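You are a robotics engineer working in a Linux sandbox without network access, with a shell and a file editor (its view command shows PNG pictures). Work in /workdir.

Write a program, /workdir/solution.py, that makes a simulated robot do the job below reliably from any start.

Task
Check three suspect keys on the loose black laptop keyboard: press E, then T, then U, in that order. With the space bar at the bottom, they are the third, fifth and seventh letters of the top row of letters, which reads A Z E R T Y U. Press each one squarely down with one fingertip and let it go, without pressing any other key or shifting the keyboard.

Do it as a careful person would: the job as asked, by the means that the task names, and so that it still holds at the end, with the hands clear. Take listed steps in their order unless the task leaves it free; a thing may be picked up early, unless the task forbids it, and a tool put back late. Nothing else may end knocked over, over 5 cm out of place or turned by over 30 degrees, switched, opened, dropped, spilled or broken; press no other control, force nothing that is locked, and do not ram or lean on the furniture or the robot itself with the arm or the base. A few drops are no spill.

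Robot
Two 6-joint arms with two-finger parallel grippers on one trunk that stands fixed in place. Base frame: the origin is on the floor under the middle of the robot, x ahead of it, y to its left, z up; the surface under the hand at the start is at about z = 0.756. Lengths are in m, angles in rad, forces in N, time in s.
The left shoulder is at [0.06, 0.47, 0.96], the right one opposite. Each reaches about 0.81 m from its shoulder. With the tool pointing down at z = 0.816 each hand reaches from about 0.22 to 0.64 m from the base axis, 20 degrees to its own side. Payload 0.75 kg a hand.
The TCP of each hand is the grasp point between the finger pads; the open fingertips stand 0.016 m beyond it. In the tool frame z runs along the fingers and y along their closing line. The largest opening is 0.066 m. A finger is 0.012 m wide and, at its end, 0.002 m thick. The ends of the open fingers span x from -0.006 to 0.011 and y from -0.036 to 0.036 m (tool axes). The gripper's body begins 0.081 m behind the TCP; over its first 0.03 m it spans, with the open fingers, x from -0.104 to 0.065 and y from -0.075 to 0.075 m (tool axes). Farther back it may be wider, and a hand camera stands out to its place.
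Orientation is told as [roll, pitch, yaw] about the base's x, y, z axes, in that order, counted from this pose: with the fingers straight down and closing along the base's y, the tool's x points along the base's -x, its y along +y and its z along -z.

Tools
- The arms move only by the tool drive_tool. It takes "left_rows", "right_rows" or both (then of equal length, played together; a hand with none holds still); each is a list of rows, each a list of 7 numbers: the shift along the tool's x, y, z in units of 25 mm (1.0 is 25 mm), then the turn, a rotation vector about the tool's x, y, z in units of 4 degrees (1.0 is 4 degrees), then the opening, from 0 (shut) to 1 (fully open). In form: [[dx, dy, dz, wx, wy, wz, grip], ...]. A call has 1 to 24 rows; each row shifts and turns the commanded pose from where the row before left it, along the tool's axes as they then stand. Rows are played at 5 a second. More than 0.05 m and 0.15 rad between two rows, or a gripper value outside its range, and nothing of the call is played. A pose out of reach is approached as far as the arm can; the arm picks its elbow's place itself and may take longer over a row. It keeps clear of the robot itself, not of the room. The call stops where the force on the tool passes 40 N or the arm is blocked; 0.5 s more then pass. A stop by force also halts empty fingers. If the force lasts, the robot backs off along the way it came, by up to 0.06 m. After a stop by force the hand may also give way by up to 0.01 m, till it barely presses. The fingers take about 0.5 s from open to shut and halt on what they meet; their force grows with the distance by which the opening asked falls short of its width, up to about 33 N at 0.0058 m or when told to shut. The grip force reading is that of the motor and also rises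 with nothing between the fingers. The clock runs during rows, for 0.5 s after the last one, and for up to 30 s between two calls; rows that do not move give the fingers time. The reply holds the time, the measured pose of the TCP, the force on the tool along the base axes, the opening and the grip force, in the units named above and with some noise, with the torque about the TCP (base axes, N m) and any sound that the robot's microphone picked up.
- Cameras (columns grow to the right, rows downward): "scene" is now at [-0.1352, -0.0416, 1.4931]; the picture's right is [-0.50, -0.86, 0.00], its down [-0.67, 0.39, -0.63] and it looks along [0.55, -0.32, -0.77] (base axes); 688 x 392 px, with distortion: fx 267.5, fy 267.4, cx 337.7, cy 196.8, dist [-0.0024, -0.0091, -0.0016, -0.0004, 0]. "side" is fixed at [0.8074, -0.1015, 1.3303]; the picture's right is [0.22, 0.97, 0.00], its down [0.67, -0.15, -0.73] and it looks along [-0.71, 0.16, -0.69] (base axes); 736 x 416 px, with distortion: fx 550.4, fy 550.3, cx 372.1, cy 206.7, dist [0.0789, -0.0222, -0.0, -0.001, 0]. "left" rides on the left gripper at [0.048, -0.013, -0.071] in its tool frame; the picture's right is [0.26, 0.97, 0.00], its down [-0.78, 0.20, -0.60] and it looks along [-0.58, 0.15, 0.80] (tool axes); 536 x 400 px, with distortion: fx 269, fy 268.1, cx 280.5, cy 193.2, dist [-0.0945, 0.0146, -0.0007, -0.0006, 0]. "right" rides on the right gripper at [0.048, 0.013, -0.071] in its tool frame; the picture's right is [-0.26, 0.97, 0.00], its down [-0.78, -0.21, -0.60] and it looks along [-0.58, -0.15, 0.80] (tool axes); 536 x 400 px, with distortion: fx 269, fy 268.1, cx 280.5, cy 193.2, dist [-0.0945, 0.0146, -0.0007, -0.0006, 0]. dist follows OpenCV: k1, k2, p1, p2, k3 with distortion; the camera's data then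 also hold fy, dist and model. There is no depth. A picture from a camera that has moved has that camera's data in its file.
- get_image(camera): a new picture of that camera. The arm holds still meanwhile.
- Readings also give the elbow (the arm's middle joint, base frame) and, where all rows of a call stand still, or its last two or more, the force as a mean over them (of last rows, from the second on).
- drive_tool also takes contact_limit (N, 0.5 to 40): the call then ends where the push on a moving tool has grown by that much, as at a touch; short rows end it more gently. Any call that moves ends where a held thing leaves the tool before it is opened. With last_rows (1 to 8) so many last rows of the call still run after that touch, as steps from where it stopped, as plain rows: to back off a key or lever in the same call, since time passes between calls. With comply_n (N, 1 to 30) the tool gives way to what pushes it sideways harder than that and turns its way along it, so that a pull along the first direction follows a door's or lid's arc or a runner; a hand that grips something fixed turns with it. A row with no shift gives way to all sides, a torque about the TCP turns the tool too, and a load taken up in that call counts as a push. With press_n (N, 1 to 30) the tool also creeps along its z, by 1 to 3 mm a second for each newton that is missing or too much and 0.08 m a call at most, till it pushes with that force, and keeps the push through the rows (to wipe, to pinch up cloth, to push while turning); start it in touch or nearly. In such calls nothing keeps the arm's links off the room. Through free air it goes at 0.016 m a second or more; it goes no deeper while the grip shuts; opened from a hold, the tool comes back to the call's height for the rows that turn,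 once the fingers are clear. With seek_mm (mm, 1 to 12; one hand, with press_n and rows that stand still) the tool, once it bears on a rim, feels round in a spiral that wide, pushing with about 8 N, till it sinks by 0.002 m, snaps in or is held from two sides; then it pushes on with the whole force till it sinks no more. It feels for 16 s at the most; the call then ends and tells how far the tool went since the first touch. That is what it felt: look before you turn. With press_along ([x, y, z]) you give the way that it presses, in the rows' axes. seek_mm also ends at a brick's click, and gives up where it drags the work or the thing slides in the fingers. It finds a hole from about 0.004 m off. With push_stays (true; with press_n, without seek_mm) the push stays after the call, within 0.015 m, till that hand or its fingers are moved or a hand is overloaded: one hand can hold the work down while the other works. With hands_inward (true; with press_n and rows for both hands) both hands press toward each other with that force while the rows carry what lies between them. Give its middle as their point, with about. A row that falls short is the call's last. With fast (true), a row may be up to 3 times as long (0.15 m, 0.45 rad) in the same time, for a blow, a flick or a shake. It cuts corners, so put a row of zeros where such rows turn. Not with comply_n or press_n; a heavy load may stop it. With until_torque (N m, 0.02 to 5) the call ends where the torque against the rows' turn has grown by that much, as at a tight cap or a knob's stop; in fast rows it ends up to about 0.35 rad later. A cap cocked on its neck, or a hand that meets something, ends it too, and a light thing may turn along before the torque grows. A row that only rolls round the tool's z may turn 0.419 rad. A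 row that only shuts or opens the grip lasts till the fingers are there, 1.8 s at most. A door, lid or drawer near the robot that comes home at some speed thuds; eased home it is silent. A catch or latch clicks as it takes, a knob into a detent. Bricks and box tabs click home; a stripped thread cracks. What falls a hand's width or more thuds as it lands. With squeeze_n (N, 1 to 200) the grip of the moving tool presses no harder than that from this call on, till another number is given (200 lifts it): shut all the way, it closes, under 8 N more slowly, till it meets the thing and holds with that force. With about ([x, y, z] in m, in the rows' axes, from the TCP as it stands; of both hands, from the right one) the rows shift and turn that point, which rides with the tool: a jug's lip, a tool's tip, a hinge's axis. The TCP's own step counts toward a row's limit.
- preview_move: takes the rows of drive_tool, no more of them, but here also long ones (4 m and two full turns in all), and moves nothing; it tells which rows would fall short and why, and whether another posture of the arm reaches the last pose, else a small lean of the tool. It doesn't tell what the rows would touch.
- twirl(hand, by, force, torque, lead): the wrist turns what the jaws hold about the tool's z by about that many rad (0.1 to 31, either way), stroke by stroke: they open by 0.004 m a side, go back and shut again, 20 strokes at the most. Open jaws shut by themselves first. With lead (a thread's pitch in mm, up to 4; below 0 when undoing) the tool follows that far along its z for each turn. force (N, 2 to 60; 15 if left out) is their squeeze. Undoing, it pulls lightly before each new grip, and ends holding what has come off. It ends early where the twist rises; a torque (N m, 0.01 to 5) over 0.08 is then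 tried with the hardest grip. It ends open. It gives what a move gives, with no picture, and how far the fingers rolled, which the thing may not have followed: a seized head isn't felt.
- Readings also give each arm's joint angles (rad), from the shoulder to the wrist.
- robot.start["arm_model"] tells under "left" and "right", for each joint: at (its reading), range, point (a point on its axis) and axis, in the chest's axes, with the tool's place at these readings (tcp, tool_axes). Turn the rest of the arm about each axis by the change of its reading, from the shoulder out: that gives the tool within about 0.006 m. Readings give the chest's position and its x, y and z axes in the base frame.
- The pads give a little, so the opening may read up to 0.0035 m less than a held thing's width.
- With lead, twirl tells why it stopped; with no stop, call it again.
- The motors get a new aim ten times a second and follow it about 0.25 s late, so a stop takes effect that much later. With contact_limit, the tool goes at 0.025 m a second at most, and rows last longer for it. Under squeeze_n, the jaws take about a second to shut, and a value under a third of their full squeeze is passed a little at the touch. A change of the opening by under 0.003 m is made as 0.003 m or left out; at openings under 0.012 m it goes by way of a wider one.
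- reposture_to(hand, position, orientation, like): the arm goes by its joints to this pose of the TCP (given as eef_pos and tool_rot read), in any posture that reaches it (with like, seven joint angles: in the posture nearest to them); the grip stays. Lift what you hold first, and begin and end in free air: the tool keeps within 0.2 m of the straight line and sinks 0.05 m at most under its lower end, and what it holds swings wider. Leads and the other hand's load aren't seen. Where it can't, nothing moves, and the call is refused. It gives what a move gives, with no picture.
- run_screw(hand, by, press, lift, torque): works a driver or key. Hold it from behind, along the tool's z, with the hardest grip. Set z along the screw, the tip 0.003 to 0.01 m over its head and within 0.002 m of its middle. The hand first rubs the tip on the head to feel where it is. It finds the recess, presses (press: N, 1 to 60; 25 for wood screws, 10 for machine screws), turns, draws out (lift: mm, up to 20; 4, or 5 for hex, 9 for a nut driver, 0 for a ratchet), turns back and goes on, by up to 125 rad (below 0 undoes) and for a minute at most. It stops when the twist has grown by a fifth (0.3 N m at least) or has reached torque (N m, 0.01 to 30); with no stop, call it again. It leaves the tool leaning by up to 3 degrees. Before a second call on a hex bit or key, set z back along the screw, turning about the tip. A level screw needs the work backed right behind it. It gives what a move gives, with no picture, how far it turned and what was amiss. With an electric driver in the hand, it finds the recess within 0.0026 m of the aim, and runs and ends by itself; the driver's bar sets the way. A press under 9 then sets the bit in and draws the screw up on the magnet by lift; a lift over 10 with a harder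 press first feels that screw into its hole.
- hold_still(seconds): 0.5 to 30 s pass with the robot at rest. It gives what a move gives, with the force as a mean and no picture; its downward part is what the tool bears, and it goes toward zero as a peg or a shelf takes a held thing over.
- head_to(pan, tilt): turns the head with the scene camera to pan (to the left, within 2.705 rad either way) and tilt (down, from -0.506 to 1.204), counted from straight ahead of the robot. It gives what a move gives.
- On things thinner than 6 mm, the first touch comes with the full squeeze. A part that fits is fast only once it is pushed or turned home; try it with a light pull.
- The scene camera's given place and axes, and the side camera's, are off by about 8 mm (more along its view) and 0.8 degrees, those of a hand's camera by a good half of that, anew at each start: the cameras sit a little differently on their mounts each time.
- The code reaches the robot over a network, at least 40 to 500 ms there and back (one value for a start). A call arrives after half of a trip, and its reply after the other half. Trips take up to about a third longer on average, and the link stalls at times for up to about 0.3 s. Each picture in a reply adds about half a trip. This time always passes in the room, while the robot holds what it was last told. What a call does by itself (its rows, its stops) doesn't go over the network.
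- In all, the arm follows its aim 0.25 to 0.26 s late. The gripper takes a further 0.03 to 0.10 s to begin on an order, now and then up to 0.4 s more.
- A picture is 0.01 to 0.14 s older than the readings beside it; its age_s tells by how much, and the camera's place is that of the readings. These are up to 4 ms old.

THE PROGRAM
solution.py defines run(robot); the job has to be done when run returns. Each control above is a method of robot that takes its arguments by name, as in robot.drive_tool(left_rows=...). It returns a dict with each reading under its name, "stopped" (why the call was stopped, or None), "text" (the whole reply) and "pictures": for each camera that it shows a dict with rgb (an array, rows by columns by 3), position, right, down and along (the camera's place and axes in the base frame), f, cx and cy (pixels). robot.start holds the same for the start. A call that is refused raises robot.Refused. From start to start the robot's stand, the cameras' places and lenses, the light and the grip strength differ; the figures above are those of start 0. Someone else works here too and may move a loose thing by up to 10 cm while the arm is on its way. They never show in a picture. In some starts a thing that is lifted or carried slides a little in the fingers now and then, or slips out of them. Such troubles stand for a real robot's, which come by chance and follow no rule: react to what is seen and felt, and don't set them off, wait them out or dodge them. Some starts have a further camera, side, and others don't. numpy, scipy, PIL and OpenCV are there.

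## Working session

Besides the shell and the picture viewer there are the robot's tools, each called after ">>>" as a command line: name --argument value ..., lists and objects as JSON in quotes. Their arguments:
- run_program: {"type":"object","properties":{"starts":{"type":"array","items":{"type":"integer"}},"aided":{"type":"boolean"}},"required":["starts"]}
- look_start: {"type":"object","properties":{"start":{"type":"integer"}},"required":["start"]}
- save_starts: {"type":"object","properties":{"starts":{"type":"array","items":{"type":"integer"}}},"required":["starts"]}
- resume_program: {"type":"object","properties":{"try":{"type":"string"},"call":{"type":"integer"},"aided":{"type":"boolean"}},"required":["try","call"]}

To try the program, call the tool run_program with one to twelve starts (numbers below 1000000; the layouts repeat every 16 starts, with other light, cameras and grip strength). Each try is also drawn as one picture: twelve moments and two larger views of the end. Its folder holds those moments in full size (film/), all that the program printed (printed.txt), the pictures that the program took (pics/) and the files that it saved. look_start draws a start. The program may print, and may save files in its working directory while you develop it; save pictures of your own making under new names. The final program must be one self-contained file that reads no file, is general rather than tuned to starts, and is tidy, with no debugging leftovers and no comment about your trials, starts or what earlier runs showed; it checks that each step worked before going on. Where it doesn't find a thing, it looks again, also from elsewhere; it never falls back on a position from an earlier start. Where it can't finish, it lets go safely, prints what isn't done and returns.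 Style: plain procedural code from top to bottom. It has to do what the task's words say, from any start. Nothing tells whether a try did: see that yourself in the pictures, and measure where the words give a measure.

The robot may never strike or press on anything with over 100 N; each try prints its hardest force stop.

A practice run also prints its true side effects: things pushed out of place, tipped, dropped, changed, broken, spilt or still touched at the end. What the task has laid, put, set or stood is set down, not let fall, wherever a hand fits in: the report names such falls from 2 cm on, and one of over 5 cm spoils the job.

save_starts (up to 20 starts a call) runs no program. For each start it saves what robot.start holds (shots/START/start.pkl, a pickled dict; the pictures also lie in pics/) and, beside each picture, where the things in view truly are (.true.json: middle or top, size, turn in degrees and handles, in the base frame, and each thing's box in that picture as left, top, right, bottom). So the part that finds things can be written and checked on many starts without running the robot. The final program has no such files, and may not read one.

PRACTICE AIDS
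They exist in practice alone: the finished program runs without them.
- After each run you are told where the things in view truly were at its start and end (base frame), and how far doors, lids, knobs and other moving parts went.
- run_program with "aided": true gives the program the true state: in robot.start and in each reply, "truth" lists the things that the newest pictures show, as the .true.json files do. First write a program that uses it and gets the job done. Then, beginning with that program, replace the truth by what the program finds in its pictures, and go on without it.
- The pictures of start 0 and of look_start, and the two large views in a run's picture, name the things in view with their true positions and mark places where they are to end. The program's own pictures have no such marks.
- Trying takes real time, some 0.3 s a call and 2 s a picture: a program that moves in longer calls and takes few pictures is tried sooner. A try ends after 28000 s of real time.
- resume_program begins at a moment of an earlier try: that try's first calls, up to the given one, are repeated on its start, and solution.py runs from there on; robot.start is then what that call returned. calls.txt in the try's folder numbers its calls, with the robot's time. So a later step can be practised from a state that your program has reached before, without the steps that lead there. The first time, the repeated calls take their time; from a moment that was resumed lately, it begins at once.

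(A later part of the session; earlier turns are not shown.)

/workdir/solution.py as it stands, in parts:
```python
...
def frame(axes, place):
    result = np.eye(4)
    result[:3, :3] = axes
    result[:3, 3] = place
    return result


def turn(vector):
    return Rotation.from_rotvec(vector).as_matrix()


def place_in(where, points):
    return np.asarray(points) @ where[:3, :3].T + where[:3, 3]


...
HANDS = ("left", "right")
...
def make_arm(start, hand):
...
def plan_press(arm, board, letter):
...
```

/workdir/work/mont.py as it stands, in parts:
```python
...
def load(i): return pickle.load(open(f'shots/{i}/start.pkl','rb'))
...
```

```bash
cd /workdir && cat work/tm.py work/tv.py && python3 work/jan.py runs/005_start0 left && cat runs/005_start0/printed.txt | head -60 && python3 -c "
import pickle,numpy as np
d=pickle.load(open('work/fing3.pkl','rb'));print(d)
s=pickle.load(open('shots/0/start.pkl','rb'));print(s['arm_model']); print(s.keys())
"
```

```text
import sys,pickle,time; sys.path.insert(0,'.')
from solution import *
np.set_printoptions(precision=2,suppress=True,linewidth=200)
_,M,X=pickle.load(open('work/fing3.pkl','rb'));j=0
for i in (1,3,4,9,10,12):
    L=pickle.load(open(f'runs/004_start{i}/log.pkl','rb'));D={h:[] for h in HANDS}
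    for t,r in L:
        if t.endswith('pic'):
            h=list(r['pictures'])[0]; D[h].append((r['pictures'][h],last[h+'_gripper_width']*1000))
        else: last=r
    for h in HANDS:
        a=make_arm(L[0][1],h);true=frame(M[h][1]@turn(np.radians(X[j,3:])),M[h][0]+X[j,:3]);j+=1
        tip=np.array([3.75,20.8*(1 if h=='left' else -1),16]);out=[]
        for S in (a['shots'],a['shots']+[D[h][6]],a['shots']+[D[h][3],D[h][7]],D[h][1::3]):
            t=time.time();m,c=find_mount(S,a['nominal']);out.append('%s %.2f'%(place_in(true@np.linalg.inv(m),tip)-tip,c))
        print(i,h,' | '.join(out),'%.1fs'%(time.time()-t))
import sys,pickle,time,glob; sys.path.insert(0,'work')
from vision import *
np.set_printoptions(precision=1,suppress=True,linewidth=200)
_,PK=pickle.load(open('work/keys.pkl','rb'))
Z=[761,774,756,772,764,767,756,759,769,759,757,767,770,772,772,771]
def test(pic,i,tag):
    cam=camera_frame(pic);g=cam.copy();g[2,3]-=765
    t=time.time();f,rays=candidates(pic,g)
    out=[]
    for sc,eye in f[:4]:
        kb=cam@np.linalg.inv(eye);err=np.linalg.norm(place_in(kb,KEYS['T'])[:2]-(PK[i,:2]+37.1*np.array([np.cos(PK[i,2]),np.sin(PK[i,2])])))
        out.append('%4.1f/%5.2f/%3.0f'%(sc,read_letters(pic,eye,rays),err))
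    print(i,tag,'n',0 if rays is None else len(rays),'%.1fs'%(time.time()-t),' | '.join(out[:3]),flush=True)
if __name__=='__main__':
  for cam in sys.argv[1:]:
    for i in range(16):
        s=pickle.load(open(f'shots/{i}/start.pkl','rb'));test(s['pictures'][cam],i,cam)
['stopped', 'text', 'clock', 'left_eef_pos', 'left_tool_rot', 'left_wrist_force', 'left_moment', 'left_gripper_width', 'left_finger_force', 'left_joint angles', 'left_elbow', 'right_eef_pos', 'right_tool_rot', 'right_wrist_force', 'right_moment', 'right_gripper_width', 'right_finger_force', 'right_joint angles', 'right_elbow', "left joints allow a turn about the tool's z of", 'chest position', 'chest axes', 'head pan, tilt', 'pictures'] ['heard']
q [ 866  546 1515] dqc [  11  429 -814    2  164  786] dq [   8  436 -848    4  186  782] lag [  3  -7  33  -3 -22   4] tau [ 0 41 67  1 60 -1]
q [ 874  742 1312] dqc [  15   15  179    0 -194    0] dq [  16    8  196   -5 -203    7] lag [  2   0  16   2 -12  -3] tau [ -1 -26 -23  -2  -9   0]
q [ 892  859 1171] dqc [   0   33  105    0 -138    0] dq [   0   18  117    2 -141   -2] lag [ 1 15  4  0 -9 -2] tau [  1 -35 -24  -1  -6   0]
q [ 937  915 1065] dqc [  -9   36   63   27 -107  -17] dq [  -4   45   56   21 -106  -11] lag [ -4   6  11   6 -10  -8] tau [  3 -20 -12   0   0  -1]
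q [ 955  951 1007] dqc [ -3  19  38   2 -57  -5] dq [ -1  18  36   3 -58  -7] lag [-6  7 13  5 -9 -6] tau [  8 -37 -21   1  -2   0]
q [958 963 998] dqc [-1 -1  9  1 -8 -2] dq [-6  3 12  2 -9 -5] lag [-1  3 10  3 -8 -3] tau [  6 -34 -33   1 -14   0]
q [ 958  949 1012] dqc [  2   1 -13  -1  12   3] dq [  4   0 -14  -2  14   5] lag [ -3   5  11   5 -10  -5] tau [  4 -22  -7   0   5   0]
q [ 963  951 1002] dqc [  0   8   1   0 -10   0] dq [  0   5   2   0 -10   0] lag [ -3   8  10   5 -10  -5] tau [ -2 -25 -13  -1   0   0]
q [967 951 998] dqc [ 0  4  1  0 -5  0] dq [ 0  4  0  0 -4  0] lag [ -3   8  11   5 -11  -5] tau [ -2 -29 -20  -1  -4   0]
q [972 951 993] dqc [ 0  4  0  0 -5  0] dq [ 0  5  0  0 -5  0] lag [ -3   7  11   5 -10  -6] tau [ -1 -26 -12  -1   2   0]
q [972 951 990] dqc [ 0  4  0  0 -5  0] dq [ 0  0  0  0 -3  0] lag [ -3  12  12   5 -12  -6] tau [  5 -30 -12   1   4   0]
q [972 951 988] dqc [ 0  4  0  0 -5  0] dq [ 0  0  0  0 -2  0] lag [ -3  16  12   5 -14  -6] tau [  1 -26   8  -1  21   0]
q [ 970  948 1042] dqc [  0 -56 -12  -1  68   2] dq [ 0 -2 -3  0 54  0] lag [ -3 -38   3   4   0  -3] tau [-1 46 25 -1  1  0]
q [1019  806 1058] dqc [  48   64 -125  -16    4   13] dq [  49   49 -142  -14   16   16] lag [ -4 -23  20   2 -12  -7] tau [  1 -25 -48   1 -34   1]
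q [1025  777 1063] dqc [ -4  19 -13   1  -6  -5] dq [ -5   6 -29   0   5  -5] lag [ -3 -10  35   4 -22  -6] tau [  0 -26 -25  -1 -11   0]
q [1026  845 1005] dqc [  2  -4  54   0 -50   1] dq [  1   1  68   0 -58   0] lag [ -2 -15  22   4 -15  -5] tau [  3 -29 -45   0 -29   0]
q [1026  805 1038] dqc [  1   5 -34   0  29   1] dq [  0   0 -40  -2  33   2] lag [ -1 -10  27   5 -18  -6] tau [  4 -25 -24   0 -10   0]
q [1026  815 1016] dqc [  0  13   3   0 -17   0] dq [  0   0  10   0 -22   0] lag [ -1   3  21   5 -13  -6] tau [  7 -32 -25   1  -9   0]
q [1030  817 1014] dqc [ 0  4  1  0 -5  0] dq [ 0  4  2  0 -2  0] lag [ -1   3  19   5 -15  -6] tau [  5 -28 -11   1   3   0]
q [1035  817 1009] dqc [ 0  4  1  0 -5  0] dq [ 0  5  0  0 -5 -2] lag [ -1   2  20   5 -15  -4] tau [  1 -32 -17   0   0   0]
q [1038  817 1005] dqc [ 0  4  0  0 -5  0] dq [ 0  3  0  0 -4  0] lag [ -1   3  20   5 -16  -4] tau [  9 -17   2   1  12   0]
q [1042  817 1004] dqc [ 0  4  0  0 -5  0] dq [ 0  4  0  2 -1  0] lag [ -1   3  21   3 -19  -5] tau [  6 -15   9   1  17   0]
q [1038  810 1061] dqc [  0 -53 -16  -1  69   1] dq [ 0 -4 -7  0 57  0] lag [ -1 -46  12   3  -7  -3] tau [ 0 51 26 -1  1  0]
q [1031  827  934] dqc [  41    5   22   -2 -134    2] dq [  40   -7   17   -3 -127    3] lag [ -1 -34  17   4 -14  -4] tau [ -3  -8 -54  -1 -46   0]
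q [1031  771  967] dqc [ -2  21 -52   1  31  -2] dq [  0   0 -56   0  33   0] lag [ -3 -13  22   5 -17  -6] tau [  3 -10 -11   0  -5  -1]
q [1033  822  915] dqc [ -2   1  52   1 -53  -3] dq [ -3   2  51   1 -52  -3] lag [ -1 -14  23   5 -18  -6] tau [  3 -27 -40   0 -25   0]
q [1033  826  915] dqc [ 2 -2  5 -1 -3  2] dq [ 3  0  4 -1  0  3] lag [ -3 -16  24   5 -21  -7] tau [6 0 4 1 6 0]
q [1033  826  904] dqc [ 0  6  1  0 -7  0] dq [  0   0   0   0 -11  -1] lag [ -3 -10  25   5 -17  -6] tau [  3 -29 -34   0 -18   0]
q [1033  827  902] dqc [ 0  4  1  0 -5  0] dq [ 0  0  1  0 -2  0] lag [ -3  -6  24   5 -20  -6] tau [  5 -20  -3   0   7   0]
q [1033  827  899] dqc [ 0  4  1  0 -5  0] dq [ 0  0  0  0 -3  0] lag [ -3  -2  25   5 -21  -6] tau [ 2 -1 22  0 23 -1]
q [1033  829  892] dqc [ 0  4  0  0 -5  0] dq [ 0  0  2  0 -7  0] lag [ -3   2  23   5 -19  -6] tau [  5 -23 -12   1   0   0]
q [1037  829  887] dqc [ 0  4  0  0 -5  0] dq [ 0  4  0  0 -5  0] lag [ -3   3  24   5 -18  -6] tau [  3 -35 -23   0  -6   0]
q [1031  827  946] dqc [  0 -54 -15  -1  68   1] dq [ 0 -6 -2  0 59  0] lag [ -3 -45  11   5  -9  -5] tau [-1 49 24 -1  1  0]
q [ 953  539 1292] dqc [   0  -67 -273   -2  340    5] dq [   0  -78 -288    0  346    0] lag [ -3 -34  26   2 -15   0] tau [ 1 43 38  1 21  0]
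   look [(np.float64(32.6), np.float32(1.87)), (np.float64(28.1), np.float32(0.23)), (np.float64(27.2), np.float32(-0.46))]
170 mount [3.5, 2.25, 0.75] 0.31 board [467.8  40.5 763. ] [ -1.6  -0.8 -91. ]
   look [(np.float64(30.5), np.float32(2.28)), (np.float64(27.6), np.float32(0.17)), (np.float64(26.7), np.float32(-0.2))]
110 mount [3.5, 2.25, 0.5] 0.4 board [467.4  41.1 763.1] [ -1.8  -0.7 -90.8]
   look [(np.float64(30.1), np.float32(2.75)), (np.float64(27.8), np.float32(0.18)), (np.float64(27.2), np.float32(-0.3))]
60 mount [3.5, 2.25, 0.5] 0.29 board [467.2  42.  762.8] [ -1.4  -0.5 -90.7]
E left lean 12.000000000000002
   look [(np.float64(29.3), np.float32(2.56)), (np.float64(26.8), np.float32(0.29)), (np.float64(25.8), np.float32(-0.35))]
hover miss [ 3.4  1.  28.8] rad/tan [3.1 1.6] read-aim [ 1.1 -2.5  7.3] board [467.3  42.5 763.1] F [0.7, -1.3, 3.5] lean 12.5 []
   look [(np.float64(27.4), np.float32(2.01)), (np.float64(26.4), np.float32(0.18)), (np.float64(25.4), np.float32(-0.2))]
hover miss [1.3 0.1 8. ] rad/tan [1.  0.8] read-aim [ 1.  -3.6  8.5] board [467.2  43.  763.2] F [0.3, -2.1, 6.3] lean 12.4 []
   look [(np.float64(27.3), np.float32(2.3)), (np.float64(25.6), np.float32(0.13)), (np.float64(24.7), np.float32(-0.41))]
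hover miss [-1.9 -0.1  2.9] rad/tan [-1.4 -1.3] read-aim [ 0.9 -1.9  5.2] board [467.   42.8 763.2] F [5.1, -6.5, 3.9] lean 12.2 []
   look [(np.float64(26.9), np.float32(1.98)), (np.float64(25.6), np.float32(0.09)), (np.float64(24.7), np.float32(-0.25))]
hover miss [ 0.6 -0.3  7. ] rad/tan [0.2 0.6] read-aim [ 0.6 -2.4  6.2] board [467.   42.8 763.2] F [-1.6, 0.7, 4.8] lean 12.2 []
   look [(np.float64(27.6), np.float32(2.24)), (np.float64(26.0), np.float32(-0.01)), (np.float64(25.1), np.float32(-0.31))]
down miss [1.1 0.2 3.8] rad/tan [0.9 0.6] read-aim [ 1.3 -2.9  8.1] board [467.2  42.8 763.2] F [0.9, -0.5, 4.5] lean 12.3 []
   look [(np.float64(25.7), np.float32(2.25)), (np.float64(24.0), np.float32(0.04)), (np.float64(23.1), np.float32(-0.29))]
down miss [1.2 0.4 1.9] rad/tan [1.2 0.6] read-aim [ 1.2 -2.9  8.8] board [467.   43.  763.2] F [2.4, -1.9, 4.6] lean 12.4 []
   look [(np.float64(26.3), np.float32(2.25)), (np.float64(24.7), np.float32(0.02)), (np.float64(23.7), np.float32(-0.33))]
down miss [ 1.3  0.5 -0.8] rad/tan [1.2 0.6] read-aim [ 1.3 -3.3  8.4] board [467.   42.8 763.1] F [0.0, 0.4, 5.1] lean 12.4 ['heard: click']
   look [(np.float64(25.3), np.float32(2.27)), (np.float64(23.7), np.float32(0.05)), (np.float64(22.8), np.float32(-0.07))]
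down miss [ 1.4  0.5 -1.4] rad/tan [1.4 0.6] read-aim [ 1.6 -3.5 10.4] board [467.3  42.6 763.1] F [-1.2, 0.1, 5.9] lean 12.5 []
   look [(np.float64(26.9), np.float32(2.25)), (np.float64(25.8), np.float32(0.05)), (np.float64(24.9), np.float32(-0.31))]
down miss [ 1.4  0.6 -1.5] rad/tan [1.4 0.6] read-aim [ 1.6 -3.4 12.7] board [467.3  42.7 763. ] F [-6.8, 6.9, 8.0] lean 12.5 []
   look [(np.float64(26.0), np.float32(2.27)), (np.float64(24.3), np.float32(0.14)), (np.float64(23.8), np.float32(-0.1))]
up miss [-2.7 -3.2 -0.6] rad/tan [-4.1  0.5] read-aim [ -4.6   3.3 -22. ] board [464.1  46.  763.3] F [-0.6, 0.9, -7.9] lean 9.8 []
T left lean 14.999999999999998
   look [(np.float64(24.0), np.float32(3.04)), (np.float64(24.0), np.float32(-0.28)), (np.float64(22.3), np.float32(-0.34))]
hover miss [ 0.3 -2.8 14.1] rad/tan [-1.6  2.3] read-aim [-1.8 -0.6 -8. ] board [464.9  45.8 762.9] F [13.2, -15.3, -0.5] lean 14.2 []
   look [(np.float64(26.3), np.float32(2.95)), (np.float64(25.4), np.float32(-0.45)), (np.float64(25.4), np.float32(-0.28))]
hover miss [ 2.8  3.8 19.3] rad/tan [ 4.6 -1. ] read-aim [ 1.7 -3.1  4.5] board [464.9  45.8 762.8] F [4.7, -5.4, 3.0] lean 15.2 []
   look [(np.float64(24.9), np.float32(2.91)), (np.float64(23.4), np.float32(-0.3)), (np.float64(22.6), np.float32(0.01))]
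hover miss [-2.5 -1.8 -1.1] rad/tan [-3.1 -0.3] read-aim [-0.2 -1.1 -2.7] board [464.5  45.8 763. ] F [10.8, -12.9, 0.5] lean 14.5 ['heard: click']
   look [(np.float64(25.4), np.float32(2.77)), (np.float64(24.7), np.float32(-0.43)), (np.float64(23.6), np.float32(-0.5))]
hover miss [ 1.3  1.1 10.6] rad/tan [1.7 0. ] read-aim [ 1.2 -1.9  2. ] board [464.9  46.  762.9] F [4.1, -5.6, 2.8] lean 15.0 []
   look [(np.float64(24.5), np.float32(2.78)), (np.float64(23.8), np.float32(-0.24)), (np.float64(21.9), np.float32(-0.53))]
down miss [2.4 2.1 7.5] rad/tan [ 3.2 -0. ] read-aim [ 1.7 -3.1  7.6] board [464.6  45.8 762.9] F [2.9, -4.8, 4.2] lean 15.6 []
   look [(np.float64(23.9), np.float32(2.85)), (np.float64(22.9), np.float32(-0.24)), (np.float64(21.2), np.float32(-0.01))]
down miss [2.6 2.2 5.8] rad/tan [3.4 0.1] read-aim [ 1.9 -3.   8.2] board [464.8  46.1 762.5] F [-1.3, 0.3, 5.4] lean 15.5 []
   look [(np.float64(22.5), np.float32(2.84)), (np.float64(21.6), np.float32(-0.26)), (np.float64(20.6), np.float32(-0.0))]
down miss [2.7 2.4 3.1] rad/tan [3.6 0. ] read-aim [ 1.7 -3.2  8.1] board [464.4  46.1 762.8] F [0.2, -0.6, 5.6] lean 15.4 []
   look [(np.float64(22.1), np.float32(2.8)), (np.float64(21.1), np.float32(-0.31)), (np.float64(20.3), np.float32(-0.01))]
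down miss [2.3 2.  0.3] rad/tan [ 3.1 -0. ] read-aim [ 1.6 -2.9  7.5] board [464.5  46.  762.5] F [-4.5, 3.0, 4.9] lean 15.2 []
   look [(np.float64(22.3), np.float32(2.37)), (np.float64(21.1), np.float32(-0.76)), (np.float64(20.8), np.float32(-0.17))]
down miss [ 2.2  1.9 -1.3] rad/tan [2.9 0. ] read-aim [ 1.7 -2.9  8.8] board [464.8  45.9 762.8] F [-6.0, 5.3, 5.4] lean 15.3 ['heard: click']
   look [(np.float64(23.3), np.float32(2.7)), (np.float64(22.3), np.float32(-0.31)), (np.float64(20.8), np.float32(-0.51))]
up miss [0.4 0.5 1.2] rad/tan [ 0.7 -0.1] read-aim [ -4.2   3.8 -24.7] board [459.3  51.6 762.7] F [-0.2, 0.3, -8.6] lean 12.5 []
U left lean 21.0
   look [(np.float64(23.5), np.float32(2.9)), (np.float64(21.6), np.float32(-0.28)), (np.float64(20.7), np.float32(-0.74))]
hover miss [-2.9 -3.8  4.1] rad/tan [-4.6  1.2] read-aim [ -2.5   2.3 -17.6] board [459.9  51.6 762.5] F [18.5, -21.8, -5.7] lean 19.3 []
   look [(np.float64(24.2), np.float32(3.0)), (np.float64(21.8), np.float32(-0.8)), (np.float64(20.6), np.float32(-0.72))]
hover miss [ 3.8  1.9 21.6] rad/tan [4.1 0.9] read-aim [-0.9 -0.9 -2.4] board [459.9  51.7 762.7] F [2.4, -3.6, 1.2] lean 20.6 []
   look [(np.float64(19.1), np.float32(2.45)), (np.float64(17.2), np.float32(-0.29)), (np.float64(16.5), np.float32(-0.03))]
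hover miss [-0.2  1.   6.5] rad/tan [ 0.5 -0.9] read-aim [ 0.4 -0.6 -2.2] board [460.1  51.9 762.5] F [9.3, -12.0, 0.9] lean 20.7 []
   look [(np.float64(22.6), np.float32(2.92)), (np.float64(20.8), np.float32(-0.42)), (np.float64(20.0), np.float32(0.11))]
hover miss [ 0.4 -0.8  5.6] rad/tan [-0.2  0.8] read-aim [-0.7 -0.9 -2.4] board [459.8  52.  762.7] F [-1.6, 0.4, 1.0] lean 20.6 []
   look [(np.float64(20.1), np.float32(2.91)), (np.float64(18.2), np.float32(-0.3)), (np.float64(17.5), np.float32(0.08))]
down miss [1.7 0.4 5.6] rad/tan [1.6 0.8] read-aim [ 0.3 -2.   1.4] board [459.8  52.1 762.7] F [6.6, -8.9, 2.3] lean 21.1 []
   look [(np.float64(19.0), np.float32(2.91)), (np.float64(17.2), np.float32(-0.3)), (np.float64(16.5), np.float32(0.1))]
(array([ 8.66608898, -1.22475365,  2.00469673, -0.3540476 ,  0.19992863,
        0.43535544, -0.0984587 ,  0.09764468]), {'left': (array([ 47.96541176, -12.40824048, -70.81370015]), array([[ 2.55917471e-01, -7.75745902e-01, -5.76822801e-01],
       [ 9.66698610e-01,  2.05232841e-01,  1.52883221e-01],
       [-2.15549596e-04, -5.96739287e-01,  8.02435154e-01]])), 'right': (array([ 47.88694396,  12.69764589, -70.83276333]), array([[-2.56147690e-01, -7.75573541e-01, -5.76952375e-01],
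       [ 9.66637650e-01, -2.05444222e-01, -1.52984722e-01],
       [ 1.19371013e-04, -5.96890571e-01,  8.02322648e-01]]))}, array([[-1.29994625,  0.14763349,  3.18221833,  0.46285409,  0.24780746,
         0.35498289],
       [ 2.45679351, -0.97840003, -1.73375287, -0.06490546, -0.03249208,
        -0.10828841],
       [-2.1856757 ,  1.81880801,  1.23123768, -0.60981803, -0.43303179,
         0.24881897],
       [-2.29654245, -0.83020009,  0.75408395, -0.14130275, -0.10304968,
        -0.14397805],
       [ 0.53389905,  0.10526525,  4.31853567,  0.21350426, -0.19304601,
         0.0067304 ],
       [ 0.25824262, -0.65634939,  3.75371967,  0.06077754, -0.11190203,
         0.40649303],
       [ 0.28335293,  0.88242005, -1.69121595,  0.05571866, -0.06439161,
        -0.30372325],
       [ 5.53265508,  0.38746325, -0.1775205 , -0.07677954, -0.05528634,
        -0.49583787],
       [ 1.33394393, -0.56277009, -4.39744756, -0.09933094,  0.05093896,
        -0.14535858],
       [-2.33938366, -1.26766707,  1.01409554, -0.16963983, -0.53234325,
         0.16798571],
       [ 3.20114968, -2.42969858,  1.61620212,  0.10723088,  0.08049548,
         0.39387728],
       [-3.20303764,  1.08304004, -0.99407464, -0.02278997, -0.05709065,
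         0.1631342 ]]))
{'left': {'at': [0.77877, 0.42987, 0.00017, 1.39382, 0.00052, 1.32924, 0.7772], 'range': [[-3.05433, 3.05433], [-1.81514, 1.22173], [0.0, 0.0], [0.03491, 3.10669], [-3.05433, 3.05433], [-1.8326, 2.19911], [-3.05433, 3.05433]], 'point': [[0.06, 0.47, -0.0481], [0.06, 0.47, 0.0], [0.06, 0.47, 0.0], [0.1875, 0.3442, 0.2479], [0.3254, 0.2081, 0.1978], [0.3943, 0.1401, 0.1728], [0.3934, 0.141, 0.0681]], 'axis': [[0.0, 0.0, -1.0], [0.7024, 0.7118, 0.0], [0.0, 0.0, 0.0], [0.7024, 0.7118, 0.0], [-0.6891, 0.68, 0.2503], [0.7023, 0.7119, -0.0005], [0.0085, -0.0077, 0.9999]], 'slides': [False, False, False, False, False, False, False], 'tcp': [0.3926, 0.1417, -0.0269], 'tool_axes': [[-1.0, 0.0007, 0.0077], [0.0008, 1.0, 0.0077], [-0.0077, 0.0077, -0.9999]]}, 'right': {'at': [0.90391, 0.27629, 0.0, 1.34094, -0.00262, 1.53729, 0.90251], 'range': [[-3.05433, 3.05433], [-1.81514, 1.22173], [0.0, 0.0], [0.03491, 3.10669], [-3.05433, 3.05433], [-1.8326, 2.19911], [-3.05433, 3.05433]], 'point': [[0.06, -0.47, -0.048], [0.06, -0.47, 0.0], [0.06, -0.47, 0.0], [0.1461, -0.3607, 0.2724], [0.2696, -0.2037, 0.2631], [0.3314, -0.1252, 0.2585], [0.3308, -0.1264, 0.1537]], 'axis': [[0.0, 0.0, 1.0], [-0.7858, 0.6185, 0.0], [0.0, 0.0, 0.0], [-0.7858, 0.6185, 0.0], [0.6178, 0.7849, -0.0464], [-0.7859, 0.6184, -0.0026], [-0.0059, -0.0118, -0.9999]], 'slides': [False, False, False, False, False, False, False], 'tcp': [0.3303, -0.1275, 0.0587], 'tool_axes': [[-1.0, -0.0007, 0.0051], [-0.0008, 0.9999, -0.0118], [-0.0051, -0.0118, -0.9999]]}}
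dict_keys(['stopped', 'text', 'clock', 'left_eef_pos', 'left_tool_rot', 'left_wrist_force', 'left_moment', 'left_gripper_width', 'left_finger_force', 'left_joint angles', 'left_elbow', 'right_eef_pos', 'right_tool_rot', 'right_wrist_force', 'right_moment', 'right_gripper_width', 'right_finger_force', 'right_joint angles', 'right_elbow', 'chest position', 'chest axes', 'head pan, tilt', 'pictures', 'arm_model'])
```

View /workdir/start0/pics/000_scene.png

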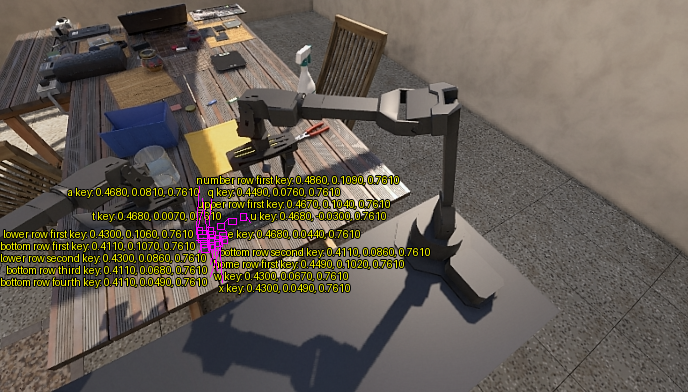

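```bash
cd /workdir && python3 - <<'E'
import pickle,numpy as np,json,glob,sys
sys.path.insert(0,'.')
from solution import *
np.set_printoptions(precision=3,suppress=True,linewidth=200)
L=pickle.load(open('runs/004_start9/log.pkl','rb'))
for t,r in L:
    if t.endswith('pic'):
        h=list(r['pictures'])[0]; print(t,h,np.array(r['pictures'][h]['position']),last[h+'_gripper_width'])
    else: last=r
_,PK=pickle.load(open('work/keys.pkl','rb'))
print(PK)
for i in range(16):
    th={}
    for f in glob.glob(f'shots/{i}/pics/*.true.json'):
        d=json.load(open(f))
        for t in (d if isinstance(d,list) else d.get('things',d)):
            th[t['name']]=t
    if i==0: print([ (k,v) for k,v in th.items() if 'key' not in k or 'keyboard' in k])
E
```

```text
grippic left [0.404 0.09  1.038] 0.066
grippic left [0.404 0.09  1.038] 0.04
grippic left [0.404 0.09  1.038] 0.02
grippic left [0.373 0.264 1.014] 0.0656
grippic left [0.373 0.264 1.014] 0.0396
grippic left [0.373 0.264 1.014] 0.0196
grippic left [0.391 0.005 0.972] 0.066
grippic left [0.391 0.004 0.972] 0.04
grippic left [0.391 0.004 0.972] 0.02
grippic right [ 0.403 -0.088  1.041] 0.066
grippic right [ 0.403 -0.088  1.041] 0.04
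grippic right [ 0.403 -0.088  1.041] 0.02
grippic right [ 0.372 -0.263  1.014] 0.0656
grippic right [ 0.372 -0.263  1.014] 0.0396
grippic right [ 0.372 -0.263  1.014] 0.0196
grippic right [ 0.391 -0.004  0.978] 0.066
grippic right [ 0.392 -0.003  0.978] 0.04
grippic right [ 0.392 -0.002  0.977] 0.02
[[467.957  43.856  -1.57 ]
 [476.432  85.823  -1.671]
 [475.732  74.911  -1.46 ]
 [448.958 131.379  -1.462]
 [467.97   98.092  -1.524]
 [509.184 668.23   -0.694]
 [425.944  36.041  -1.507]
 [425.077 107.781  -1.527]
 [471.69    8.735  -1.691]
 [468.719 101.983  -1.557]
 [467.955   6.776  -1.653]
 [459.889  47.319  -1.544]
 [489.821  33.14   -1.557]
 [486.25   33.272  -1.667]
 [494.75   22.259  -1.555]
 [485.096  24.539  -1.668]]
[]
```

```bash
cd /workdir && ls shots/0 shots/0/pics; f=$(find shots/0 -name '*side*true.json' | head -1); python3 -c "
import json,sys
d=json.load(open('$f'));print(type(d), len(d)); print(json.dumps(d)[:900]); 
items=d if isinstance(d,list) else list(d.values())[0]
print([t.get('name') for t in items if 'key' not in t.get('name','')])"
```

```text
shots/0:
pics
start.pkl

shots/0/pics:
000_left.json
000_left.png
000_left.true.json
000_right.json
000_right.png
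000_right.true.json
000_scene.json
000_scene.png
000_scene.true.json
000_side.json
000_side.png
000_side.true.json
<class 'dict'> 2
{"time_s": 0.0, "things": [{"name": "e key", "centre": [0.468, 0.044, 0.761], "moves": "slides", "axis": [0.0, 0.0, -1.0], "now": -0.0, "shut_open": [0.0, 0.002], "box": [412, 337, 432, 353]}, {"name": "t key", "centre": [0.468, 0.007, 0.761], "moves": "slides", "axis": [0.0, 0.0, -1.0], "now": -0.0, "shut_open": [0.0, 0.002], "box": [382, 344, 401, 360]}, {"name": "u key", "centre": [0.468, -0.03, 0.761], "moves": "slides", "axis": [0.0, 0.0, -1.0], "now": -0.0, "shut_open": [0.0, 0.002], "box": [351, 350, 370, 366]}, {"name": "bottom row first key", "centre": [0.411, 0.107, 0.761], "moves": "slides", "axis": [0.0, 0.0, -1.0], "now": -0.0, "shut_open": [0.0, 0.002], "box": [446, 290, 466, 305]}, {"name": "lower row first key", "centre": [0.43, 0.106, 0.761], "moves": "slides", "axis": [0.0, 0.0, -1.0], "now": -0.0, "shut_open": [0.0, 0.002], "box": [450, 302, 472, 317]}, {"name": "bottoTraceback (most recent call last):
  File "<string>", line 5, in <module>
    print([t.get('name') for t in items if 'key' not in t.get('name','')])
                                  ^^^^^
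TypeError: 'float' object is not iterable
```

```bash
cd /workdir && python3 - <<'E'
import pickle,numpy as np,json,glob,sys
sys.path.insert(0,'.')
import solution as S
from solution import *
np.set_printoptions(precision=0,suppress=True,linewidth=200)
_,PK=pickle.load(open('work/keys.pkl','rb'))
S.WRIST_REACH=575
for i in range(16):
    th={}
    for f in glob.glob(f'shots/{i}/pics/*.true.json'):
        for t in json.load(open(f))['things']: th[t['name']]=t
    o={k:v for k,v in th.items() if not k.endswith(' key')}
    if i==0: print(o)
    st=pickle.load(open(f'shots/{i}/start.pkl','rb'))
    board=frame(turn([0,0,PK[i,2]]),[*PK[i,:2],th['e key']['centre'][2]*1000])
    out=[]
    for h in HANDS:
        a=make_arm(st,h); out.append([round(plan_press(a,board,l)['lean']) for l in 'ETU'])
    print(i,out,[(k,place_in(np.linalg.inv(board),np.array(v.get('centre',v.get('top',v.get('middle'))))*1000)) for k,v in o.items()])
E
```

```text
{}
0 [[12, 17, 25], [28, 20, 13]] []
1 [[12, 12, 17], [39, 30, 21]] []
2 [[12, 13, 21], [37, 29, 22]] []
3 [[12, 12, 12], [45, 37, 29]] [('drinking glass', array([-108.,  175.,   50.]))]
4 [[12, 12, 15], [41, 32, 24]] []
5 [[12, 12, 12], [45, 45, 45]] []
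6 [[12, 12, 20], [19, 12, 12]] []
7 [[12, 12, 12], [36, 27, 19]] []
8 [[18, 24, 32], [21, 13, 12]] []
9 [[12, 12, 13], [42, 33, 25]] []
10 [[17, 24, 32], [20, 12, 12]] []
11 [[12, 15, 23], [27, 20, 12]] []
12 [[16, 24, 32], [30, 22, 15]] []
13 [[16, 22, 29], [29, 21, 13]] []
14 [[19, 27, 35], [28, 21, 14]] []
15 [[17, 24, 31], [27, 19, 12]] []
```

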